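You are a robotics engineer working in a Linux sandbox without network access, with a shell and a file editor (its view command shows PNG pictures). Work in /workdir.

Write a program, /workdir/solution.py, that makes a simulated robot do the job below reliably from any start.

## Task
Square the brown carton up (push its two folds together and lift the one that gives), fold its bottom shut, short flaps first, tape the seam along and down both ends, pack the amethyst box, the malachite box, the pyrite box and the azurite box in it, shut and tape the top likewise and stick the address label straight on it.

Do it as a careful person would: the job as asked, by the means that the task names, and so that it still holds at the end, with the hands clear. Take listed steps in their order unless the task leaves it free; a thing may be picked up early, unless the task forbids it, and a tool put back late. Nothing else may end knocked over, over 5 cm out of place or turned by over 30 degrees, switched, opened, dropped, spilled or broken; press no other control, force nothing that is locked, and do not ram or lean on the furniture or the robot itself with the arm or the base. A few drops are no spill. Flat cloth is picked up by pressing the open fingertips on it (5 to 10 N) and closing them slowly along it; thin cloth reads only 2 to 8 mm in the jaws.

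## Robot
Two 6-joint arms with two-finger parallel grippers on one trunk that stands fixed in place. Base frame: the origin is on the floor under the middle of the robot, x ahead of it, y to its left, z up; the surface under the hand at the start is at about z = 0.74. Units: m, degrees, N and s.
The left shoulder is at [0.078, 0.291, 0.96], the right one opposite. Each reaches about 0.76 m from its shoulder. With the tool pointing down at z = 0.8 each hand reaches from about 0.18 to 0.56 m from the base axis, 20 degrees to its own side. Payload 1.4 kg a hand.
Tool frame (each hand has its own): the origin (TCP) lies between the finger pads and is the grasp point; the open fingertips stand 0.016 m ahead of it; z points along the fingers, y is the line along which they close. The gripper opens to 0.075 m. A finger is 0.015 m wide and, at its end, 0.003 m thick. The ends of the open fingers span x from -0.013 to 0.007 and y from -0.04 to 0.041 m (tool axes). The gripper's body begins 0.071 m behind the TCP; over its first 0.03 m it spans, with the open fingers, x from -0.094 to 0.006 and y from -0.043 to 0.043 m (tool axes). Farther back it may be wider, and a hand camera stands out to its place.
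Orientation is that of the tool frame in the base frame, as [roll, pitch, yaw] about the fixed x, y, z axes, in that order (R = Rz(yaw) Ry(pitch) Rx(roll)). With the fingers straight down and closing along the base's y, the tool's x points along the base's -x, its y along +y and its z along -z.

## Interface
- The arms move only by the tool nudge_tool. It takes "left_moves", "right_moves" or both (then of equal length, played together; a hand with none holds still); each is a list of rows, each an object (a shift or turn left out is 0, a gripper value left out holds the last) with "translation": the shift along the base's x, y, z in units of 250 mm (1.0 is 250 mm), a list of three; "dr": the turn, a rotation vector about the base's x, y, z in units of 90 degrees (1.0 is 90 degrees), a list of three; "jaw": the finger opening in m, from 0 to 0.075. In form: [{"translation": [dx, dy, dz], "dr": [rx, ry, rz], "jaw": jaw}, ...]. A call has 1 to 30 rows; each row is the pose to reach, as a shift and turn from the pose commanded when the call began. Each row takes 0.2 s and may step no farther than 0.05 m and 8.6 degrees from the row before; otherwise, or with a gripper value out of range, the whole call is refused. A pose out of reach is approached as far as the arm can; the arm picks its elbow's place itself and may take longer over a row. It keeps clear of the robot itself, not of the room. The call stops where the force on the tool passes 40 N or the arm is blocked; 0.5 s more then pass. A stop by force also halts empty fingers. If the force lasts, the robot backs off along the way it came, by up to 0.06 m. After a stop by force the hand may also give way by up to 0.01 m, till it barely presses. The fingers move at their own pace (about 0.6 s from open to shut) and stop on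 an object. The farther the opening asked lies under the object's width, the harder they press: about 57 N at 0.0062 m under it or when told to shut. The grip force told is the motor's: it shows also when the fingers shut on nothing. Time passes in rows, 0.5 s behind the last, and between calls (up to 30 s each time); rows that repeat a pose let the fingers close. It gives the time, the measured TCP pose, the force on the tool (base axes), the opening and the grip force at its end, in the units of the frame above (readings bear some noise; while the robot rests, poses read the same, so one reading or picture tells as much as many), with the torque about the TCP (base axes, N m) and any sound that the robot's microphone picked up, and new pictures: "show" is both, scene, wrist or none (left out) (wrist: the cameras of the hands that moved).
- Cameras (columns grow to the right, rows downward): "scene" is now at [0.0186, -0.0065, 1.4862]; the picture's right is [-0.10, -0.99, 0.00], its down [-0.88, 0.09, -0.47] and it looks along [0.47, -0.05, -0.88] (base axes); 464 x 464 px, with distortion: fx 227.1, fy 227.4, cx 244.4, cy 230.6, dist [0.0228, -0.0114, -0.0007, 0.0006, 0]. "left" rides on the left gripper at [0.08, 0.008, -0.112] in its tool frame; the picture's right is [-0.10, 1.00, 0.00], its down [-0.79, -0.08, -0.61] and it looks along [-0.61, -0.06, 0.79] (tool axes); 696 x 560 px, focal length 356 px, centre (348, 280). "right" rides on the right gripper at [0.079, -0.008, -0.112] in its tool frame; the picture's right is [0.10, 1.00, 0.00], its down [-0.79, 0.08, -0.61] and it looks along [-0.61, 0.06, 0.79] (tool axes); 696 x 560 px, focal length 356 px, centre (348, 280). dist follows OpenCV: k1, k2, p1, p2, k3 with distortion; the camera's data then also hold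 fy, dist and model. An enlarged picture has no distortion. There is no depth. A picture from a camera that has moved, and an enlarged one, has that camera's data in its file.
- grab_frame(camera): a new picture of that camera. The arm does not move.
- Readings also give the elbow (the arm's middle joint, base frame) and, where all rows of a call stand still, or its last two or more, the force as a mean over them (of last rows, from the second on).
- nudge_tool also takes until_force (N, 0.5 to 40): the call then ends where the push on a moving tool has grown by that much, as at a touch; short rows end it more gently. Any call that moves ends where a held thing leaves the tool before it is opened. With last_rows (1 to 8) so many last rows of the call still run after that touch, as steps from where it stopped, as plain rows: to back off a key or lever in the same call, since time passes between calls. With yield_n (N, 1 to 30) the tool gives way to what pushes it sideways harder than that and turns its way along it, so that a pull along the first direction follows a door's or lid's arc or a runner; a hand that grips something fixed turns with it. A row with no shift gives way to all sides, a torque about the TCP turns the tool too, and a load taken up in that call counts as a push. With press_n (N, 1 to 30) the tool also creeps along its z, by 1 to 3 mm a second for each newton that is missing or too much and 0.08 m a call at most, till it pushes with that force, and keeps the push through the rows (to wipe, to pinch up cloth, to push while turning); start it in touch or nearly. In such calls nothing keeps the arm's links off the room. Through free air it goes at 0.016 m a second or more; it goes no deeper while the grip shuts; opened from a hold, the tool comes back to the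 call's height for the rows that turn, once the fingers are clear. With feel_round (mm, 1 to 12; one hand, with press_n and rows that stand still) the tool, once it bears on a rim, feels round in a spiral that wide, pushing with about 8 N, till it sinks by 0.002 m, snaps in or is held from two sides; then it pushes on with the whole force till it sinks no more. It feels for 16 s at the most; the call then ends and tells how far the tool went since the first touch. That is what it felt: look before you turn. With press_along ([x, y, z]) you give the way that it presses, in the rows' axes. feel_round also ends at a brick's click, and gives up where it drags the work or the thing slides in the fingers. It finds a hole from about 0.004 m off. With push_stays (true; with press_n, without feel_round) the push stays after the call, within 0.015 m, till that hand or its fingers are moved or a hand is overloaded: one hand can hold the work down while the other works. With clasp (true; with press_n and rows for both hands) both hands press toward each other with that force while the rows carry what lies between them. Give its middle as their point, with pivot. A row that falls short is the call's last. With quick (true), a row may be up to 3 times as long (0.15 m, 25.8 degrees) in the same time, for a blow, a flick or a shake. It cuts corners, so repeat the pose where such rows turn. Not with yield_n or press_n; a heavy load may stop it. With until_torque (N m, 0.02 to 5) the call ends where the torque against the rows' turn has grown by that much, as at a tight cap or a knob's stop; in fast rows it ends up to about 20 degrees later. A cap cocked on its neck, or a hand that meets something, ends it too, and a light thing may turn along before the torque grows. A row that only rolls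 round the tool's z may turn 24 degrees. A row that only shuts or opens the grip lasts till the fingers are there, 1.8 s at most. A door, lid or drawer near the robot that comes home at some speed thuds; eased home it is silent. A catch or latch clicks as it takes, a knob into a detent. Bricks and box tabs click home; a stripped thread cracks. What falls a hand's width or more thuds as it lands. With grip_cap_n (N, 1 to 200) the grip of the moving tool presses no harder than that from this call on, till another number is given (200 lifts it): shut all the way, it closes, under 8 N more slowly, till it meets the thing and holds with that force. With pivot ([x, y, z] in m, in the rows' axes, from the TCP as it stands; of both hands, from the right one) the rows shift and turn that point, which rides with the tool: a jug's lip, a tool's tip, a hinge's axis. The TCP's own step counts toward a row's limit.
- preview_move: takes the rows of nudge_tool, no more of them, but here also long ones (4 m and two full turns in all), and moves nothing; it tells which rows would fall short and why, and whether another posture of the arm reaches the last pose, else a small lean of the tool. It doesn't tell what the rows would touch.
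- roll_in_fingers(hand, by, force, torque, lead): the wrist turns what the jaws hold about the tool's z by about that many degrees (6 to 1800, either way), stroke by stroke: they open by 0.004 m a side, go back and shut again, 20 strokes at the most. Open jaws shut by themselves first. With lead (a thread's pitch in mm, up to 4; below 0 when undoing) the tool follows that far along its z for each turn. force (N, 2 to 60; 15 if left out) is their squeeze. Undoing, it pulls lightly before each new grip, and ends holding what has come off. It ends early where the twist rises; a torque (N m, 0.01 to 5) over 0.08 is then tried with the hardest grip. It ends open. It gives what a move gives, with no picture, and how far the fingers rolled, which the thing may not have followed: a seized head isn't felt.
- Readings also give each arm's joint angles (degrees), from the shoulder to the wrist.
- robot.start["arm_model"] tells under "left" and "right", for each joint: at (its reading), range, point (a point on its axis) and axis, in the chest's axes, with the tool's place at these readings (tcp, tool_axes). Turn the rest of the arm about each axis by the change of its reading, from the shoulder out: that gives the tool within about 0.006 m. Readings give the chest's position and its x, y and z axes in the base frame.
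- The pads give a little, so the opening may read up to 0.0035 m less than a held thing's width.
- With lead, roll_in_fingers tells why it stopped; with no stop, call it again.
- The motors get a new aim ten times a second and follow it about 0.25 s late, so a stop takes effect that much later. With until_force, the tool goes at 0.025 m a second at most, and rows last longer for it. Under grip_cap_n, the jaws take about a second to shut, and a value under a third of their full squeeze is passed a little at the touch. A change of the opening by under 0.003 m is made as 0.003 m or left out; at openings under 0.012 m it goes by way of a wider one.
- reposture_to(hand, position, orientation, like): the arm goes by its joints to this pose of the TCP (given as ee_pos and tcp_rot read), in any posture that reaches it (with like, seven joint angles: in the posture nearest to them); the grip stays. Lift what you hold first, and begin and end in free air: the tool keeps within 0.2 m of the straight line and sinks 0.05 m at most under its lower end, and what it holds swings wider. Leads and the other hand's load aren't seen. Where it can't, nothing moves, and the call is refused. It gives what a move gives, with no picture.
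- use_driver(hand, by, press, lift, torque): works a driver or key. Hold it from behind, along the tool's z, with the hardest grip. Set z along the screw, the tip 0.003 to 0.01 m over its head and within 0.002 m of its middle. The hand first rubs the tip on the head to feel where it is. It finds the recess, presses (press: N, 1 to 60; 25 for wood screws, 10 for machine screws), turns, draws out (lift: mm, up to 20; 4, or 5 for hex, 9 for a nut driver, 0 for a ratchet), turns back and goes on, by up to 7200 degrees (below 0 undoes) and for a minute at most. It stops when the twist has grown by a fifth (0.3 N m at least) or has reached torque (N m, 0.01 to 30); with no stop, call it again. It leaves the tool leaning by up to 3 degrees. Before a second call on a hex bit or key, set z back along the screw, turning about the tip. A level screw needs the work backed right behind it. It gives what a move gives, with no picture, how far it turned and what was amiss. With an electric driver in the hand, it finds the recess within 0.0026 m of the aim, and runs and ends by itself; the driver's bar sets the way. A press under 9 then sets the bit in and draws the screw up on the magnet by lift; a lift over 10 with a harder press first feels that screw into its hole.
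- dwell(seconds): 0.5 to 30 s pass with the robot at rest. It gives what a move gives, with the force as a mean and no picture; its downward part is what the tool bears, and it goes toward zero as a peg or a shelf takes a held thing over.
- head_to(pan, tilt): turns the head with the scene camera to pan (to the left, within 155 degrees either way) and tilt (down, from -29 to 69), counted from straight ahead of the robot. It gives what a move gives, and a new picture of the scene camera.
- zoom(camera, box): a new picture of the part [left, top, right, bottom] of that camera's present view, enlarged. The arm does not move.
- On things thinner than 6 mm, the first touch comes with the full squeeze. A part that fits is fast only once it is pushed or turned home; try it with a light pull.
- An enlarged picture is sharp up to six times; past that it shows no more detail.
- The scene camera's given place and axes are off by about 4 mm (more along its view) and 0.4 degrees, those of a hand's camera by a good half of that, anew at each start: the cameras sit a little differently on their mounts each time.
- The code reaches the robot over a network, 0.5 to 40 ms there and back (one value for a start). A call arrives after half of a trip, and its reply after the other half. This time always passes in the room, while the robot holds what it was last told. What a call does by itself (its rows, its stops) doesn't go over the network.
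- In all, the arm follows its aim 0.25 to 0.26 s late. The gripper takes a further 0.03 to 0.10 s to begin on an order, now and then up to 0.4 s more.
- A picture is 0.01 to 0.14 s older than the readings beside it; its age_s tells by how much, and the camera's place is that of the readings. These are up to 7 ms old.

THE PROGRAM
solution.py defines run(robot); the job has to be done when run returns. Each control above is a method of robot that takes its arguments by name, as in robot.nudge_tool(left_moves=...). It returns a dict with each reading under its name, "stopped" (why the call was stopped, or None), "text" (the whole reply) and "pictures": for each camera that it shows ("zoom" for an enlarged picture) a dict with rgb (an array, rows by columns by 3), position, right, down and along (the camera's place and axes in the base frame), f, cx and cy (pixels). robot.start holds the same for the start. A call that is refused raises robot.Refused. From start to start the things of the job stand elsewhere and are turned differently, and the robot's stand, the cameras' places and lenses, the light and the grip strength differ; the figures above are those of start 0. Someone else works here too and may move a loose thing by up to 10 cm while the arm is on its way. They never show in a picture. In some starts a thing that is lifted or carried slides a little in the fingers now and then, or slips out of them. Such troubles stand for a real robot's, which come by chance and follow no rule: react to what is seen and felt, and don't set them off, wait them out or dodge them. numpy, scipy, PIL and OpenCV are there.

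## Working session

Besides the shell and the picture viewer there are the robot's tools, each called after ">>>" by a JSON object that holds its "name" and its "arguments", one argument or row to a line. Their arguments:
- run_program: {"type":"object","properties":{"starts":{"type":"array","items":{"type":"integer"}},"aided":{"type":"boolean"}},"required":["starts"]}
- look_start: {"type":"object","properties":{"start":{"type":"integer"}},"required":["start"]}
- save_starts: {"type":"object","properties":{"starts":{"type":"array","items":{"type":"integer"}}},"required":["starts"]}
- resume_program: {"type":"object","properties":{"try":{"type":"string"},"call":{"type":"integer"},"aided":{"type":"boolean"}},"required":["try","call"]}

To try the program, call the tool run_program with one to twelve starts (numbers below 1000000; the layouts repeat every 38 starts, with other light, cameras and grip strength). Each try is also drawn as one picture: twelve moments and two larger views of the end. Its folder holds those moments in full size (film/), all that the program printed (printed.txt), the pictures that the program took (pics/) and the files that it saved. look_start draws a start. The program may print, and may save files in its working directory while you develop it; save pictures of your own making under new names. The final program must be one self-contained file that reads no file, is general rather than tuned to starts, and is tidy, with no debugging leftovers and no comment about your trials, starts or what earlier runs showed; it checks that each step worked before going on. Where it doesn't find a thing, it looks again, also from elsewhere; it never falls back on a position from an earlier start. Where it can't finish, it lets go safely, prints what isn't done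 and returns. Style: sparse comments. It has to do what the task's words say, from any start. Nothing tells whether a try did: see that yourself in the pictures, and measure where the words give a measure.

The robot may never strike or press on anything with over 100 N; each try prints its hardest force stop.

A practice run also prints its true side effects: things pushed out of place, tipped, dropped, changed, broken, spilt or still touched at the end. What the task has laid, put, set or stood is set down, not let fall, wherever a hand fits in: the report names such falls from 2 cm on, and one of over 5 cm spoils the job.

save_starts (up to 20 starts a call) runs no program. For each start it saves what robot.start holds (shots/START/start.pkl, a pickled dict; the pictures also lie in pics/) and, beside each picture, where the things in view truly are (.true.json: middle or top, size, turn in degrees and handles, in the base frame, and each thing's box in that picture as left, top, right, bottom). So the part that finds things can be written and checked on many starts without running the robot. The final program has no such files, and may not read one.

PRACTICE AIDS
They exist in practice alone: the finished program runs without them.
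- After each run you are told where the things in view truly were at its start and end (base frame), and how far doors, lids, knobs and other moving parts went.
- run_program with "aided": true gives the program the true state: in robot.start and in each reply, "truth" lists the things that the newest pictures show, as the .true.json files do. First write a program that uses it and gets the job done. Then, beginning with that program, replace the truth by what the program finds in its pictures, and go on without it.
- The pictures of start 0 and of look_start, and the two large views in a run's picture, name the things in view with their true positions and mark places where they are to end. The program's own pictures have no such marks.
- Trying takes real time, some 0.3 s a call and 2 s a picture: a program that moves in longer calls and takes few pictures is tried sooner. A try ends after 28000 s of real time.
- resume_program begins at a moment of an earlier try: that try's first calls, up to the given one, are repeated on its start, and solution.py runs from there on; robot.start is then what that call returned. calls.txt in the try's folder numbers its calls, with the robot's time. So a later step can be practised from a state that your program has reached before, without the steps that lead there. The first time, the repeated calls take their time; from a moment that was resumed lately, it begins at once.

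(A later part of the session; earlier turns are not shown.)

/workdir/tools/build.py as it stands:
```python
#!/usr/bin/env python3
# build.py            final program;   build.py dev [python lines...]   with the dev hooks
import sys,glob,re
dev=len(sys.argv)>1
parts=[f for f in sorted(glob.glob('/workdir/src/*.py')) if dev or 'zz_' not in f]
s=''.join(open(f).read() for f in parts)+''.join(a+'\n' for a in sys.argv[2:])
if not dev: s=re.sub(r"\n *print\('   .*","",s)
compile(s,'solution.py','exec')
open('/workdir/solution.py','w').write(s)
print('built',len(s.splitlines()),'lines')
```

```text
truly, at the start (base frame, m): brown carton middle [0.313, -0.12, 0.742], turned -81.0 degrees; amethyst box middle [0.19, 0.047, 0.757], turned -79.0 degrees; brown carton inside top [0.272, -0.126, 0.813], turned -81.0 degrees; malachite box middle [0.204, 0.197, 0.757], turned 155.0 degrees; pyrite box middle [0.31, 0.086, 0.757], turned 56.0 degrees; azurite box middle [0.32, 0.24, 0.757], turned 73.0 degrees; address label middle [0.469, 0.095, 0.815], turned -102.0 degrees; brown carton left wall middle [0.308, -0.085, 0.748], turned to 2.0 degrees (shut 90.0, open 0.0); brown carton left top flap middle [0.387, -0.073, 0.748], turned to 0.0 degrees (shut 90.0, open 0.0); brown carton front top flap middle [0.396, -0.107, 0.742], turned to 0.0 degrees (shut 90.0, open 0.0); brown carton left bottom flap middle [0.229, -0.097, 0.748], turned to 0.0 degrees (shut 90.0, open 0.0); brown carton front bottom flap middle [0.23, -0.132, 0.742], turned to 0.0 degrees (shut 90.0, open 0.0); brown carton back wall middle [0.334, -0.258, 0.751], turned to 178.0 degrees (shut 90.0, open 0.0); brown carton back top flap middle [0.417, -0.246, 0.751], turned to 0.0 degrees (shut 90.0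, open 0.0); brown carton back bottom flap middle [0.251, -0.271, 0.751], turned to 0.0 degrees (shut 90.0, open 0.0); label feeder middle [0.494, 0.089, 0.777], turned -102.0 degrees
truly, at the end (base frame, m): brown carton middle [0.296, -0.107, 0.79], turned 94.0 degrees; amethyst box middle [0.407, -0.123, 0.763], turned -176.0 degrees; brown carton inside top [0.367, -0.103, 0.748], turned 94.0 degrees; malachite box middle [0.404, -0.073, 0.763], turned 4.0 degrees; pyrite box middle [0.329, -0.079, 0.763], turned 4.0 degrees; azurite box middle [0.33, -0.128, 0.763], turned 4.0 degrees; address label middle [0.469, 0.095, 0.815], turned -102.0 degrees; brown carton left wall middle [0.374, -0.207, 0.79], turned to 88.0 degrees (shut 90.0, open 0.0); red tape gun middle [0.464, -0.493, 0.769], turned -11.0 degrees; brown carton left top flap middle [0.371, -0.172, 0.827], turned to 101.9 degrees (shut 90.0, open 0.0); brown carton front top flap middle [0.296, -0.107, 0.874], turned to -0.1 degrees (shut 90.0, open 0.0); brown carton left bottom flap middle [0.371, -0.171, 0.745], turned to 89.7 degrees (shut 90.0, open 0.0)
truly, parts that move: brown carton left wall turns from 90 (shut) to 0 (open) degrees: 2 at the start, 2 to 135 on the way, 88 at the end; brown carton left top flap turns from 90 (shut) to 0 (open) degrees: 0 at the start, 0 to 167.6 on the way, 101.9 at the end; brown carton front top flap turns from 90 (shut) to 0 (open) degrees: 0 at the start, -0.2 to 1.2 on the way, -0.1 at the end; brown carton left bottom flap turns from 90 (shut) to 0 (open) degrees: 0 at the start, 0 to 167.6 on the way, 89.7 at the end; brown carton front bottom flap turns from 90 (shut) to 0 (open) degrees: 0 at the start, 0 to 90.8 on the way, 90 at the end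; brown carton back wall turns from 90 (shut) to 0 (open) degrees: 178 at the start, 45 to 178 on the way, 92 at the end; brown carton back top flap turns from 90 (shut) to 0 (open) degrees: 0 at the start, -12.9 to 5 on the way, 0.1 at the end; brown carton back bottom flap turns from 90 (shut) to 0 (open) degrees: 0 at the start, -13.8 to 90.7 on the way, 90 at the end
square the carton up: a move ended early: stopped in row 5 (left hand): the held thing left the tool; the commanded pose is now the measured one
fold the short flaps (top): a short flap is not down
fold the short flaps (top): a short flap is not down
fold the short flaps (top): a short flap is not down
fold the short flaps (top): a short flap is not down
fold the short flaps (top): a short flap is not down
fold the short flaps (top): a short flap is not down
fold the short flaps (top): a short flap is not down
fold the short flaps (top): a short flap is not down
Not done: fold the short flaps (top); fold the long flaps (top); tape one end (top); turn the carton round (top); tape the other end (top); stick the label on; put the tape gun back

start 114: the program ran to its end; ended at 1367 s after 734 calls; force stops 0; side effects: none; picture: runs/110_start114/film.png
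truly, at the start (base frame, m): brown carton middle [0.355, -0.125, 0.742], turned -83.0 degrees; amethyst box middle [0.255, 0.045, 0.757], turned -91.0 degrees; brown carton inside top [0.313, -0.13, 0.813], turned -83.0 degrees; malachite box middle [0.302, 0.14, 0.757], turned 43.0 degrees; pyrite box middle [0.398, 0.086, 0.757], turned -17.0 degrees; azurite box middle [0.509, 0.182, 0.757], turned -46.0 degrees; address label middle [0.527, -0.007, 0.815], turned -74.0 degrees; brown carton left wall middle [0.351, -0.09, 0.748], turned to 2.0 degrees (shut 90.0, open 0.0); brown carton left bottom flap middle [0.271, -0.1, 0.748], turned to 0.0 degrees (shut 90.0, open 0.0); brown carton front bottom flap middle [0.272, -0.135, 0.742], turned to 0.0 degrees (shut 90.0, open 0.0); brown carton left top flap middle [0.43, -0.079, 0.748], turned to 0.0 degrees (shut 90.0, open 0.0); brown carton front top flap middle [0.438, -0.114, 0.742], turned to 0.0 degrees (shut 90.0, open 0.0); brown carton back wall middle [0.373, -0.263, 0.751], turned to 178.0 degrees (shut 90.0, open 0.0); brown carton back bottom flap middle [0.29, -0.274, 0.751], turned to 0.0 degrees (shut 90.0, open 0.0); brown carton back top flap middle [0.457, -0.252, 0.751], turned to 0.0 degrees (shut 90.0, open 0.0); label feeder middle [0.552, 0.0, 0.777], turned -74.0 degrees
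truly, at the end (base frame, m): brown carton middle [0.379, -0.198, 0.79], turned -60.0 degrees; address label middle [0.339, -0.228, 0.84], turned -150.0 degrees; brown carton back wall middle [0.254, -0.269, 0.79], turned to 89.9 degrees (shut 90.0, open 0.0); brown carton back top flap middle [0.285, -0.251, 0.837], turned to 91.2 degrees (shut 90.0, open 0.0); brown carton right top flap middle [0.352, -0.296, 0.825], turned to 104.2 degrees (shut 90.0, open 0.0); brown carton right wall middle [0.369, -0.327, 0.79], turned to 90.1 degrees (shut 90.0, open 0.0); brown carton back bottom flap middle [0.285, -0.251, 0.742], turned to 90.0 degrees (shut 90.0, open 0.0); brown carton front top flap middle [0.348, -0.216, 0.837], turned to 91.3 degrees (shut 90.0, open 0.0); brown carton left top flap middle [0.281, -0.171, 0.826], turned to 102.9 degrees (shut 90.0, open 0.0); brown carton left wall middle [0.264, -0.141, 0.79], turned to 90.1 degrees (shut 90.0, open 0.0)
truly, parts that move: brown carton left wall turns from 90 (shut) to 0 (open) degrees: 2 at the start, 2 to 135 on the way, 90.1 at the end; brown carton left bottom flap turns from 90 (shut) to 0 (open) degrees: 0 at the start, 0 to 164.2 on the way, 89.7 at the end; brown carton front bottom flap turns from 90 (shut) to 0 (open) degrees: 0 at the start, 0 to 91.2 on the way, 90 at the end; brown carton left top flap turns from 90 (shut) to 0 (open) degrees: 0 at the start, 0 to 162.1 on the way, 102.9 at the end; brown carton front top flap turns from 90 (shut) to 0 (open) degrees: 0 at the start, -0.4 to 91.4 on the way, 91.3 at the end; brown carton back wall turns from 90 (shut) to 0 (open) degrees: 178 at the start, 45 to 178 on the way, 89.9 at the end; brown carton back bottom flap turns from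 90 (shut) to 0 (open) degrees: 0 at the start, -8.2 to 91.1 on the way, 90 at the end; brown carton back top flap turns from 90 (shut) to 0 (open) degrees: 0 at the start, -7.7 to 91.4 on the way, 91.2 at the end
fold the long flaps (bottom): a long flap still stands up
All done.

start 116: the program ran to its end; ended at 1217 s after 640 calls; force stops 0; side effects: none; picture: runs/110_start116/film.png
truly, at the start (base frame, m): brown carton middle [0.508, -0.002, 0.742], turned -87.0 degrees; amethyst box middle [0.393, 0.181, 0.757], turned -93.0 degrees; brown carton inside top [0.466, -0.004, 0.813], turned -87.0 degrees; malachite box middle [0.57, 0.215, 0.757], turned -116.0 degrees; pyrite box middle [0.414, 0.374, 0.757], turned -112.0 degrees; azurite box middle [0.42, 0.263, 0.757], turned -8.0 degrees; address label middle [0.672, 0.231, 0.815], turned -108.0 degrees; brown carton front bottom flap middle [0.425, -0.007, 0.742], turned to 0.0 degrees (shut 90.0, open 0.0); brown carton left bottom flap middle [0.427, 0.029, 0.748], turned to 0.0 degrees (shut 90.0, open 0.0); brown carton back bottom flap middle [0.432, -0.146, 0.751], turned to 0.0 degrees (shut 90.0, open 0.0); brown carton left wall middle [0.507, 0.033, 0.748], turned to 2.0 degrees (shut 90.0, open 0.0); brown carton back wall middle [0.516, -0.142, 0.751], turned to 178.0 degrees (shut 90.0, open 0.0); brown carton left top flap middle [0.586, 0.037, 0.748], turned to 0.0 degrees (shut 90.0, open 0.0); brown carton front top flap middle [0.592, 0.002, 0.742], turned to 0.0 degrees (shut 90.0, open 0.0); brown carton back top flap middle [0.6, -0.138, 0.751], turned to 0.0 degrees (shut 90.0, open 0.0); label feeder middle [0.696, 0.223, 0.777], turned -108.0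 degrees
truly, at the end (base frame, m): address label middle [0.453, -0.04, 0.84], turned -176.0 degrees
truly, parts that move: brown carton front bottom flap turns from 90 (shut) to 0 (open) degrees: 0 at the start, 0 to 90.8 on the way, 90 at the end; brown carton left bottom flap turns from 90 (shut) to 0 (open) degrees: 0 at the start, 0 to 165.2 on the way, 89.7 at the end; brown carton back bottom flap turns from 90 (shut) to 0 (open) degrees: 0 at the start, -10.4 to 90.8 on the way, 90 at the end; brown carton left wall turns from 90 (shut) to 0 (open) degrees: 2 at the start, 2 to 135 on the way, 91.3 at the end; brown carton back wall turns from 90 (shut) to 0 (open) degrees: 178 at the start, 45 to 178 on the way, 88.7 at the end; brown carton left top flap turns from 90 (shut) to 0 (open) degrees: 0 at the start, 0 to 166.8 on the way, 101.4 at the end; brown carton front top flap turns from 90 (shut) to 0 (open) degrees: 0 at the start, 0 to 90.9 on the way, 90.9 at the end; brown carton back top flap turns from 90 (shut) to 0 (open) degrees: 0 at the start, -8.1 to 90.9 on the way, 90.7 at the end
All done.

start 121: the program ran to its end; ended at 1355 s after 710 calls; force stops 0; side effects: none; picture: runs/110_start121/film.png
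truly, at the start (base frame, m): amethyst box middle [0.317, 0.057, 0.757], turned 73.0 degrees; brown carton inside top [0.517, -0.192, 0.813], turned 103.0 degrees; malachite box middle [0.416, 0.266, 0.757], turned 102.0 degrees; pyrite box middle [0.625, -0.034, 0.757], turned -27.0 degrees; azurite box middle [0.45, 0.115, 0.757], turned 156.0 degrees; address label middle [0.581, 0.079, 0.815], turned -86.0 degrees; brown carton front top flap middle [0.394, -0.221, 0.742], turned to 0.0 degrees (shut 90.0, open 0.0); brown carton left top flap middle [0.406, -0.255, 0.748], turned to 0.0 degrees (shut 90.0, open 0.0); brown carton back top flap middle [0.362, -0.085, 0.751], turned to 0.0 degrees (shut 90.0, open 0.0); brown carton left wall middle [0.484, -0.236, 0.748], turned to 2.0 degrees (shut 90.0, open 0.0); brown carton right top flap middle [0.358, -0.05, 0.744], turned to -0.0 degrees (shut 90.0, open 0.0); brown carton back wall middle [0.444, -0.066, 0.751], turned to 178.0 degrees (shut 90.0, open 0.0); brown carton right wall middle [0.435, -0.031, 0.744], turned to 2.0 degrees (shut 90.0, open 0.0); brown carton left bottom flap middle [0.562, -0.218, 0.748], turned to 0.0 degrees (shut 90.0, open 0.0); brown carton front bottom flap middle [0.558, -0.182, 0.742], turned to 0.0 degrees (shut 90.0, open 0.0); brown carton back bottom flap middle [0.525, -0.046, 0.751], turned to 0.0 degrees (shut 90.0, open 0.0)
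truly, at the end (base frame, m): brown carton middle [0.297, -0.16, 0.79], turned 116.0 degrees; address label middle [0.355, -0.134, 0.839], turned -154.0 degrees; red tape gun middle [0.473, -0.497, 0.769], turned 42.0 degrees; brown carton front top flap middle [0.329, -0.145, 0.837], turned to 91.4 degrees (shut 90.0, open 0.0); brown carton left top flap middle [0.393, -0.194, 0.824], turned to 105.8 degrees (shut 90.0, open 0.0); brown carton left wall middle [0.408, -0.225, 0.79], turned to 89.7 degrees (shut 90.0, open 0.0)
truly, parts that move: brown carton front top flap turns from 90 (shut) to 0 (open) degrees: 0 at the start, -13.5 to 91.7 on the way, 91.4 at the end; brown carton left top flap turns from 90 (shut) to 0 (open) degrees: 0 at the start, 0 to 166.2 on the way, 105.8 at the end; brown carton back top flap turns from 90 (shut) to 0 (open) degrees: 0 at the start, -10.9 to 91.6 on the way, 91.4 at the end; brown carton left wall turns from 90 (shut) to 0 (open) degrees: 2 at the start, 2 to 135 on the way, 89.7 at the end; brown carton right top flap turns from 90 (shut) to 0 (open) degrees: -0 at the start, -0 to 164.9 on the way, 106.7 at the end; brown carton back wall turns from 90 (shut) to 0 (open) degrees: 178 at the start, 45 to 178 on the way, 90.3 at the end; brown carton right wall turns from 90 (shut) to 0 (open) degrees: 2 at the start, 2 to 135 on the way, 89.7 at the end; brown carton left bottom flap turns from 90 (shut) to 0 (open) degrees: 0 at the start, 0 to 164.8 on the way, 89.7 at the end
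All done.

start 122: the program ran to its end; ended at 1266 s after 676 calls; force stops 0; side effects: none; picture: runs/110_start122/film.png
truly, at the start (base frame, m): brown carton middle [0.508, -0.171, 0.742], turned -128.0 degrees; amethyst box middle [0.341, 0.006, 0.757], turned -158.0 degrees; brown carton inside top [0.475, -0.145, 0.813], turned -128.0 degrees; malachite box middle [0.364, 0.126, 0.757], turned 101.0 degrees; pyrite box middle [0.522, 0.074, 0.757], turned -105.0 degrees; azurite box middle [0.489, 0.2, 0.757], turned 14.0 degrees; address label middle [0.65, 0.14, 0.815], turned -98.0 degrees; brown carton back bottom flap middle [0.356, -0.229, 0.751], turned to 0.0 degrees (shut 90.0, open 0.0); brown carton front bottom flap middle [0.442, -0.119, 0.742], turned to 0.0 degrees (shut 90.0, open 0.0); brown carton left bottom flap middle [0.467, -0.094, 0.748], turned to 0.0 degrees (shut 90.0, open 0.0); brown carton back wall middle [0.421, -0.281, 0.751], turned to 178.0 degrees (shut 90.0, open 0.0); brown carton left wall middle [0.53, -0.144, 0.748], turned to 2.0 degrees (shut 90.0, open 0.0); brown carton back top flap middle [0.487, -0.333, 0.751], turned to 0.0 degrees (shut 90.0, open 0.0); brown carton left top flap middle [0.593, -0.193, 0.748], turned to 0.0 degrees (shut 90.0, open 0.0)
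truly, at the end (base frame, m): address label middle [0.41, -0.065, 0.84], turned -177.0 degrees; brown carton right wall middle [0.391, -0.172, 0.79], turned to 90.3 degrees (shut 90.0, open 0.0)
truly, parts that move: brown carton back bottom flap turns from 90 (shut) to 0 (open) degrees: 0 at the start, -10.9 to 91.3 on the way, 90 at the end; brown carton front bottom flap turns from 90 (shut) to 0 (open) degrees: 0 at the start, 0 to 91.3 on the way, 90 at the end; brown carton left bottom flap turns from 90 (shut) to 0 (open) degrees: 0 at the start, 0 to 167.3 on the way, 89.7 at the end; brown carton back wall turns from 90 (shut) to 0 (open) degrees: 178 at the start, 45 to 178 on the way, 89.7 at the end; brown carton left wall turns from 90 (shut) to 0 (open) degrees: 2 at the start, 2 to 135 on the way, 90.3 at the end; brown carton back top flap turns from 90 (shut) to 0 (open) degrees: 0 at the start, -10.9 to 90.9 on the way, 90.8 at the end; brown carton left top flap turns from 90 (shut) to 0 (open) degrees: 0 at the start, 0 to 162.6 on the way, 98.7 at the end; brown carton front top flap turns from 90 (shut) to 0 (open) degrees: 0 at the start, -1.4 to 90.9 on the way, 90.7 at the end
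All done.

start 126: the program ran to its end; ended at 907 s after 470 calls; force stops 0; side effects: none; picture: runs/110_start126/film.png
truly, at the start (base frame, m): brown carton middle [0.352, -0.107, 0.742], turned -70.0 degrees; amethyst box middle [0.287, 0.057, 0.757], turned -172.0 degrees; brown carton inside top [0.312, -0.121, 0.813], turned -70.0 degrees; malachite box middle [0.588, 0.248, 0.757], turned 169.0 degrees; pyrite box middle [0.434, 0.142, 0.757], turned -87.0 degrees; azurite box middle [0.32, 0.168, 0.757], turned 151.0 degrees; address label middle [0.554, 0.106, 0.815], turned -81.0 degrees; brown carton left wall middle [0.34, -0.074, 0.748], turned to 2.0 degrees (shut 90.0, open 0.0); brown carton left bottom flap middle [0.265, -0.101, 0.748], turned to 0.0 degrees (shut 90.0, open 0.0); brown carton front bottom flap middle [0.273, -0.135, 0.742], turned to 0.0 degrees (shut 90.0, open 0.0); brown carton left top flap middle [0.415, -0.047, 0.748], turned to 0.0 degrees (shut 90.0, open 0.0); brown carton front top flap middle [0.431, -0.078, 0.742], turned to 0.0 degrees (shut 90.0, open 0.0); brown carton back wall middle [0.399, -0.239, 0.751], turned to 178.0 degrees (shut 90.0, open 0.0); brown carton back bottom flap middle [0.32, -0.267, 0.751], turned to 0.0 degrees (shut 90.0, open 0.0); brown carton back top flap middle [0.478, -0.21, 0.751], turned to 0.0 degrees (shut 90.0, open 0.0); label feeder middle [0.58, 0.11, 0.777], turned -81.0 degrees
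truly, at the end (base frame, m): brown carton middle [0.477, -0.146, 0.79], turned 94.0 degrees; amethyst box middle [0.374, 0.272, 0.757], turned -179.0 degrees; malachite box middle [0.481, 0.246, 0.757], turned -178.0 degrees; pyrite box middle [0.434, 0.142, 0.757], turned -87.0 degrees; azurite box middle [0.32, 0.168, 0.757], turned 151.0 degrees; address label middle [0.554, 0.106, 0.815], turned -81.0 degrees; red tape gun middle [0.503, -0.431, 0.769], turned 41.0 degrees
truly, parts that move: brown carton left wall turns from 90 (shut) to 0 (open) degrees: 2 at the start, 2 to 135 on the way, 89.7 at the end; brown carton left bottom flap turns from 90 (shut) to 0 (open) degrees: 0 at the start, 0 to 164.7 on the way, 98.5 at the end; brown carton front bottom flap turns from 90 (shut) to 0 (open) degrees: 0 at the start, 0 to 91.2 on the way, 90.9 at the end; brown carton left top flap turns from 90 (shut) to 0 (open) degrees: 0 at the start, 0 to 0 on the way, 0 at the end; brown carton front top flap turns from 90 (shut) to 0 (open) degrees: 0 at the start, -2.4 to 4.6 on the way, 1.4 at the end; brown carton back wall turns from 90 (shut) to 0 (open) degrees: 178 at the start, 45 to 178 on the way, 90.3 at the end; brown carton back bottom flap turns from 90 (shut) to 0 (open) degrees: 0 at the start, -11.9 to 91.3 on the way, 90.8 at the end; brown carton back top flap turns from 90 (shut) to 0 (open) degrees: 0 at the start, -8 to 3.7 on the way, -0.3 at the end
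turn it upright: the carton does not stand
turn it upright: the carton is not as expected
turn it upright: the carton does not stand
turn it upright: the carton does not stand
turn it upright: the flap is not in the fingers
turn it upright: the carton is not as expected
turn it upright: the carton is not as expected
turn it upright: the carton is not as expected
Not done: turn it upright; pack the boxes; fold the short flaps (top); fold the long flaps (top); tape one end (top); turn the carton round (top); tape the other end (top); stick the label on; put the tape gun back

start 127: the program ran to its end; ended at 1373 s after 752 calls; force stops 0; side effects: none; picture: runs/110_start127/film.png
truly, at the start (base frame, m): brown carton middle [0.37, -0.182, 0.742], turned -112.0 degrees; amethyst box middle [0.265, 0.085, 0.757], turned -100.0 degrees; brown carton inside top [0.331, -0.167, 0.813], turned -112.0 degrees; malachite box middle [0.274, 0.223, 0.757], turned -19.0 degrees; pyrite box middle [0.416, 0.174, 0.757], turned -50.0 degrees; azurite box middle [0.35, 0.032, 0.757], turned 13.0 degrees; address label middle [0.53, 0.072, 0.815], turned -85.0 degrees; brown carton left bottom flap middle [0.309, -0.12, 0.748], turned to 0.0 degrees (shut 90.0, open 0.0); brown carton front bottom flap middle [0.293, -0.151, 0.742], turned to 0.0 degrees (shut 90.0, open 0.0); brown carton left wall middle [0.383, -0.15, 0.748], turned to 2.0 degrees (shut 90.0, open 0.0); brown carton back bottom flap middle [0.241, -0.281, 0.751], turned to 0.0 degrees (shut 90.0, open 0.0); label feeder middle [0.556, 0.074, 0.777], turned -85.0 degrees; brown carton left top flap middle [0.458, -0.179, 0.748], turned to 0.0 degrees (shut 90.0, open 0.0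); brown carton back wall middle [0.318, -0.312, 0.751], turned to 178.0 degrees (shut 90.0, open 0.0); brown carton front top flap middle [0.448, -0.213, 0.742], turned to 0.0 degrees (shut 90.0, open 0.0); brown carton back top flap middle [0.396, -0.343, 0.751], turned to 0.0 degrees (shut 90.0, open 0.0)
truly, at the end (base frame, m): address label middle [0.397, -0.155, 0.84], turned -161.0 degrees; brown carton back wall middle [0.307, -0.195, 0.79], turned to 91.6 degrees (shut 90.0, open 0.0); brown carton right wall middle [0.406, -0.275, 0.79], turned to 88.4 degrees (shut 90.0, open 0.0); brown carton right top flap middle [0.395, -0.241, 0.829], turned to 98.8 degrees (shut 90.0, open 0.0); brown carton back top flap middle [0.341, -0.185, 0.838], turned to 90.7 degrees (shut 90.0, open 0.0); red tape gun middle [0.465, -0.504, 0.769], turned -8.0 degrees; brown carton front top flap middle [0.409, -0.16, 0.838], turned to 90.9 degrees (shut 90.0, open 0.0)
truly, parts that move: brown carton left bottom flap turns from 90 (shut) to 0 (open) degrees: 0 at the start, 0 to 166.4 on the way, 89.7 at the end; brown carton front bottom flap turns from 90 (shut) to 0 (open) degrees: 0 at the start, -1.5 to 90.9 on the way, 90 at the end; brown carton left wall turns from 90 (shut) to 0 (open) degrees: 2 at the start, 2 to 135 on the way, 88.4 at the end; brown carton back bottom flap turns from 90 (shut) to 0 (open) degrees: 0 at the start, -6.9 to 90.8 on the way, 90 at the end; brown carton left top flap turns from 90 (shut) to 0 (open) degrees: 0 at the start, 0 to 163.9 on the way, 102 at the end; brown carton back wall turns from 90 (shut) to 0 (open) degrees: 178 at the start, 45 to 178 on the way, 91.6 at the end; brown carton front top flap turns from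 90 (shut) to 0 (open) degrees: 0 at the start, -1.2 to 91 on the way, 90.9 at the end; brown carton back top flap turns from 90 (shut) to 0 (open) degrees: 0 at the start, -5.4 to 90.9 on the way, 90.7 at the end
fold the short flaps (bottom): a short flap is not down
All done.

start 134: the program ran to its end; ended at 1282 s after 673 calls; force stops 0; side effects: none; picture: runs/110_start134/film.png
truly, at the start (base frame, m): brown carton middle [0.438, -0.086, 0.742], turned -90.0 degrees; amethyst box middle [0.364, 0.314, 0.757], turned 108.0 degrees; brown carton inside top [0.395, -0.086, 0.813], turned -90.0 degrees; malachite box middle [0.282, 0.254, 0.757], turned 84.0 degrees; pyrite box middle [0.581, 0.089, 0.757], turned -91.0 degrees; azurite box middle [0.338, 0.129, 0.757], turned 132.0 degrees; address label middle [0.442, 0.123, 0.815], turned -85.0 degrees; label feeder middle [0.467, 0.126, 0.777], turned -85.0 degrees; brown carton left bottom flap middle [0.357, -0.051, 0.748], turned to 0.0 degrees (shut 90.0, open 0.0); brown carton front bottom flap middle [0.354, -0.087, 0.742], turned to 0.0 degrees (shut 90.0, open 0.0); brown carton back bottom flap middle [0.355, -0.226, 0.751], turned to 0.0 degrees (shut 90.0, open 0.0); brown carton left wall middle [0.437, -0.051, 0.748], turned to 2.0 degrees (shut 90.0, open 0.0); brown carton back wall middle [0.438, -0.226, 0.751], turned to 178.0 degrees (shut 90.0, open 0.0); brown carton left top flap middle [0.517, -0.05, 0.748], turned to 0.0 degrees (shut 90.0, open 0.0); brown carton front top flap middle [0.521, -0.085, 0.742], turned to 0.0 degrees (shut 90.0, open 0.0); brown carton back top flap middle [0.522, -0.225, 0.751], turned to 0.0 degrees (shut 90.0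, open 0.0)
truly, at the end (base frame, m): brown carton middle [0.408, -0.093, 0.79], turned -71.0 degrees; address label middle [0.355, -0.106, 0.84], turned -162.0 degrees; brown carton right wall middle [0.374, -0.217, 0.79], turned to 90.0 degrees (shut 90.0, open 0.0); brown carton right top flap middle [0.363, -0.183, 0.833], turned to 91.3 degrees (shut 90.0, open 0.0); brown carton back wall middle [0.272, -0.139, 0.79], turned to 90.0 degrees (shut 90.0, open 0.0); brown carton back top flap middle [0.306, -0.127, 0.838], turned to 90.4 degrees (shut 90.0, open 0.0); brown carton back bottom flap middle [0.306, -0.127, 0.742], turned to 90.0 degrees (shut 90.0, open 0.0)
truly, parts that move: brown carton left bottom flap turns from 90 (shut) to 0 (open) degrees: 0 at the start, 0 to 165.5 on the way, 89.7 at the end; brown carton front bottom flap turns from 90 (shut) to 0 (open) degrees: 0 at the start, -1.4 to 91.1 on the way, 90 at the end; brown carton back bottom flap turns from 90 (shut) to 0 (open) degrees: 0 at the start, -9.1 to 91 on the way, 90 at the end; brown carton left wall turns from 90 (shut) to 0 (open) degrees: 2 at the start, 2 to 135 on the way, 90 at the end; brown carton back wall turns from 90 (shut) to 0 (open) degrees: 178 at the start, 45 to 178 on the way, 90 at the end; brown carton left top flap turns from 90 (shut) to 0 (open) degrees: 0 at the start, 0 to 164.1 on the way, 99.6 at the end; brown carton front top flap turns from 90 (shut) to 0 (open) degrees: 0 at the start, -0.7 to 90.6 on the way, 90.4 at the end; brown carton back top flap turns from 90 (shut) to 0 (open) degrees: 0 at the start, -7.3 to 90.5 on the way, 90.4 at the end
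All done.

start 143: the program ran to its end; ended at 575 s after 412 calls; force stops 0; side effects: none; picture: runs/110_start143/film.png
truly, at the start (base frame, m): brown carton middle [0.348, -0.161, 0.742], turned -98.0 degrees; amethyst box middle [0.332, 0.025, 0.757], turned -64.0 degrees; brown carton inside top [0.307, -0.155, 0.813], turned -98.0 degrees; malachite box middle [0.297, 0.13, 0.757], turned -144.0 degrees; pyrite box middle [0.521, -0.126, 0.757], turned -167.0 degrees; azurite box middle [0.46, 0.181, 0.757], turned -94.0 degrees; address label middle [0.521, 0.026, 0.815], turned -74.0 degrees; brown carton back wall middle [0.328, -0.3, 0.751], turned to 178.0 degrees (shut 90.0, open 0.0); brown carton left wall middle [0.353, -0.127, 0.748], turned to 2.0 degrees (shut 90.0, open 0.0); brown carton front bottom flap middle [0.265, -0.149, 0.742], turned to 0.0 degrees (shut 90.0, open 0.0); brown carton back bottom flap middle [0.245, -0.288, 0.751], turned to 0.0 degrees (shut 90.0, open 0.0); brown carton left bottom flap middle [0.274, -0.115, 0.748], turned to 0.0 degrees (shut 90.0, open 0.0); brown carton front top flap middle [0.431, -0.174, 0.742], turned to 0.0 degrees (shut 90.0, open 0.0); brown carton back top flap middle [0.411, -0.312, 0.751], turned to 0.0 degrees (shut 90.0, open 0.0); brown carton left top flap middle [0.432, -0.138, 0.748], turned to 0.0 degrees (shut 90.0, open 0.0); label feeder middle [0.546, 0.034, 0.777], turned -74.0 degrees
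truly, at the end (base frame, m): brown carton middle [0.341, -0.101, 0.742], turned -81.0 degrees; amethyst box middle [0.365, 0.175, 0.757], turned -5.0 degrees; brown carton inside top [0.299, -0.107, 0.813], turned -81.0 degrees; malachite box middle [0.297, 0.13, 0.757], turned -144.0 degrees; pyrite box middle [0.274, 0.221, 0.757], turned -41.0 degrees; azurite box middle [0.46, 0.181, 0.757], turned -94.0 degrees; address label middle [0.521, 0.026, 0.815], turned -74.0 degrees; brown carton right bottom flap middle [0.289, -0.286, 0.744], turned to -0.0 degrees (shut 90.0, open 0.0); brown carton back bottom flap middle [0.28, -0.252, 0.751], turned to 0.0 degrees (shut 90.0, open 0.0); brown carton right wall middle [0.368, -0.274, 0.744], turned to 2.0 degrees (shut 90.0, open 0.0); red tape gun middle [0.458, -0.536, 0.769], turned 17.0 degrees; brown carton back wall middle [0.363, -0.239, 0.751], turned to 178.0 degrees (shut 90.0, open 0.0); brown carton front bottom flap middle [0.258, -0.114, 0.742], turned to 0.0 degrees (shut 90.0, open 0.0)
truly, parts that move: brown carton back wall turns from 90 (shut) to 0 (open) degrees: 178 at the start, 178 to 178 on the way, 178 at the end; brown carton left wall turns from 90 (shut) to 0 (open) degrees: 2 at the start, 2 to 2 on the way, 2 at the end; brown carton front bottom flap turns from 90 (shut) to 0 (open) degrees: 0 at the start, 0 to 0 on the way, 0 at the end; brown carton back bottom flap turns from 90 (shut) to 0 (open) degrees: 0 at the start, 0 to 0 on the way, 0 at the end; brown carton left bottom flap turns from 90 (shut) to 0 (open) degrees: 0 at the start, 0 to 0 on the way, 0 at the end; brown carton front top flap turns from 90 (shut) to 0 (open) degrees: 0 at the start, 0 to 0 on the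 way, 0 at the end; brown carton back top flap turns from 90 (shut) to 0 (open) degrees: 0 at the start, 0 to 0 on the way, 0 at the end; brown carton left top flap turns from 90 (shut) to 0 (open) degrees: 0 at the start, 0 to 0 on the way, 0 at the end
square the carton up: not found: pyrite
square the carton up: not found: pyrite
square the carton up: not found: pyrite
square the carton up: not found: pyrite
square the carton up: not found: pyrite
square the carton up: not found: pyrite
square the carton up: not found: pyrite
square the carton up: not found: pyrite
Not done: square the carton up; stand it bottom up; fold the short flaps (bottom); fold the long flaps (bottom); tape one end (bottom); turn the carton round (bottom); tape the other end (bottom); turn it upright; pack the boxes; fold the short flaps (top); fold the long flaps (top); tape one end (top); turn the carton round (top); tape the other end (top); stick the label on; put the tape gun back
```

```bash
cd /workdir; ls runs/110_start100 runs/110_start100/film; ls runs/110_start100/pics | head -8; ls runs/110_start100/pics | wc -l; sed -n 60,100p runs/110_start100/calls.txt | cut -c1-200
```

```text
runs/110_start100:
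calls.txt
film
film.png
pics
printed.txt
solution.py

runs/110_start100/film:
00_0s.png
01_36s.png
02_59s.png
03_81s.png
04_107s.png
05_149s.png
06_191s.png
07_244s.png
08_305s.png
09_389s.png
10_462s.png
11_562s.png
000_left.json
000_left.png
000_right.json
000_right.png
000_scene.json
000_scene.png
002_scene.json
002_scene.png
176
60 101.4 s nudge_tool
61 102.9 s nudge_tool
62 104.2 s nudge_tool
63 105.0 s nudge_tool
64 106.5 s nudge_tool
65 110.1 s nudge_tool
66 110.9 s nudge_tool
67 110.9 s zoom
68 111.0 s zoom
69 111.0 s zoom
70 111.5 s zoom
71 124.1 s nudge_tool
72 124.2 s zoom
73 126.5 s nudge_tool
74 130.4 s nudge_tool
75 130.4 s grab_frame
76 133.1 s nudge_tool
77 133.8 s nudge_tool
78 133.8 s grab_frame
79 135.9 s nudge_tool
80 139.4 s nudge_tool
81 140.9 s nudge_tool
82 143.5 s nudge_tool
83 145.9 s nudge_tool
84 147.4 s nudge_tool
85 149.0 s nudge_tool
86 151.5 s nudge_tool
87 151.6 s zoom
88 151.6 s zoom
89 151.7 s zoom
90 152.1 s zoom
91 171.0 s nudge_tool
92 171.8 s nudge_tool
93 173.9 s nudge_tool
94 177.8 s nudge_tool
95 180.2 s nudge_tool
96 181.7 s nudge_tool
97 182.4 s nudge_tool
98 182.4 s zoom
99 183.9 s nudge_tool
100 184.6 s nudge_tool
```

View /workdir/runs/110_start100/film.png

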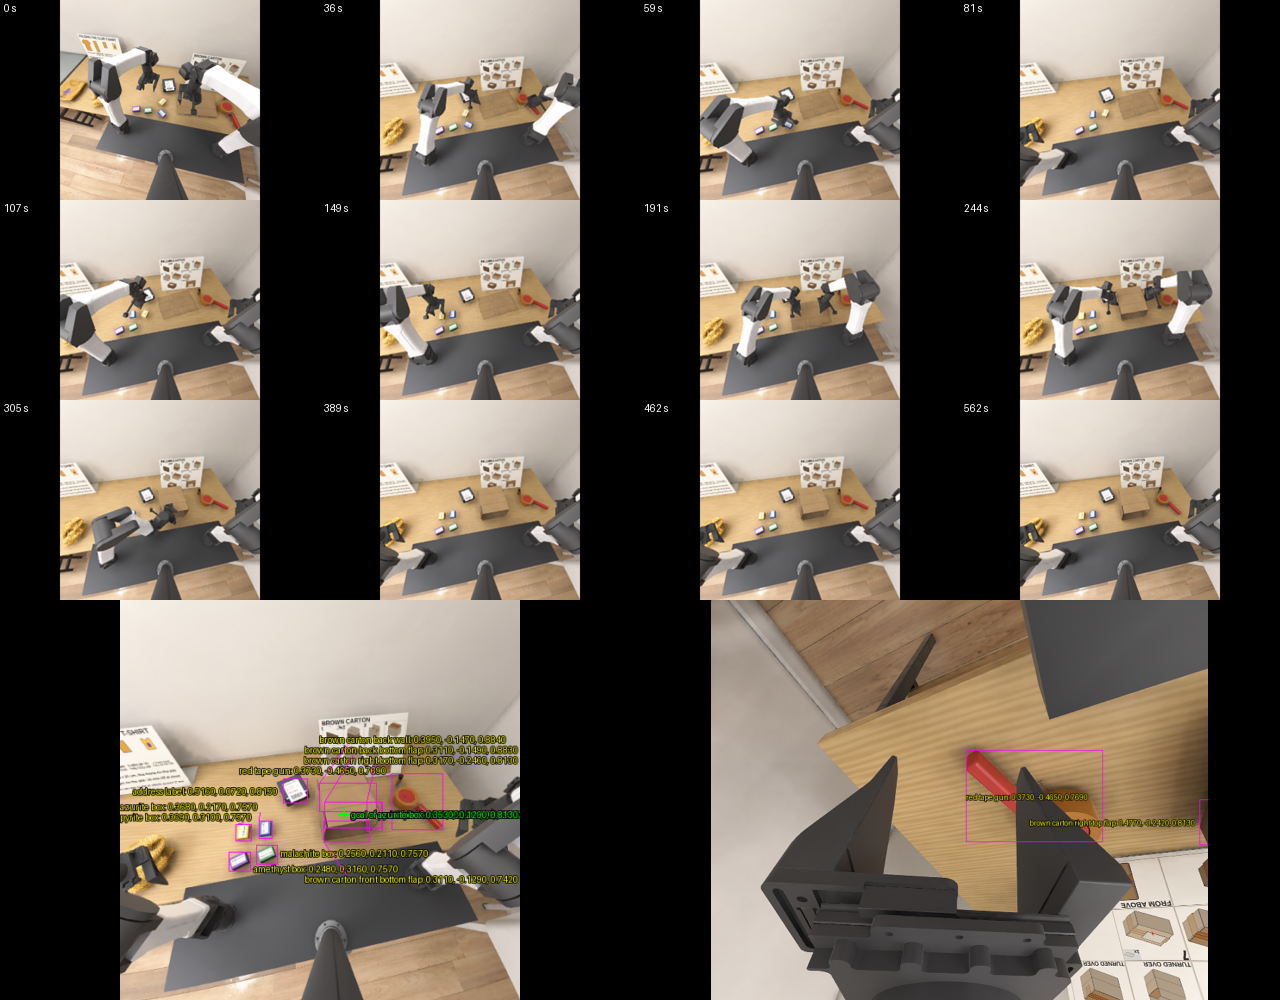

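```bash
cd /workdir && python3 tools/build.py dev "LAST=11"; cat tools/ck.py | head -20
```

```text
built 2626 lines
#!/usr/bin/env python3
# ck.py RUN : call numbers at which the steps begin
import sys,re
d='/workdir/runs/'+sys.argv[1]; calls=[(int(l.split()[0]),float(l.split()[1])) for l in open(d+'/calls.txt') if l[:1].isdigit()]
out=[]
for l in open(d+'/log.txt'):
    m=re.match(r'== (\d+) (\w+) t=([\d.]+)',l)
    if m and float(m[3])>0: t=float(m[3]); out.append(f"{m[1]} {m[2]}:{max((c for c in calls if abs(c[1]-t)<=min(abs(k[1]-t) for k in calls)+1e-6),key=lambda c:c[0])[0]}")
print(' | '.join(out),'| last',calls[-1])
```

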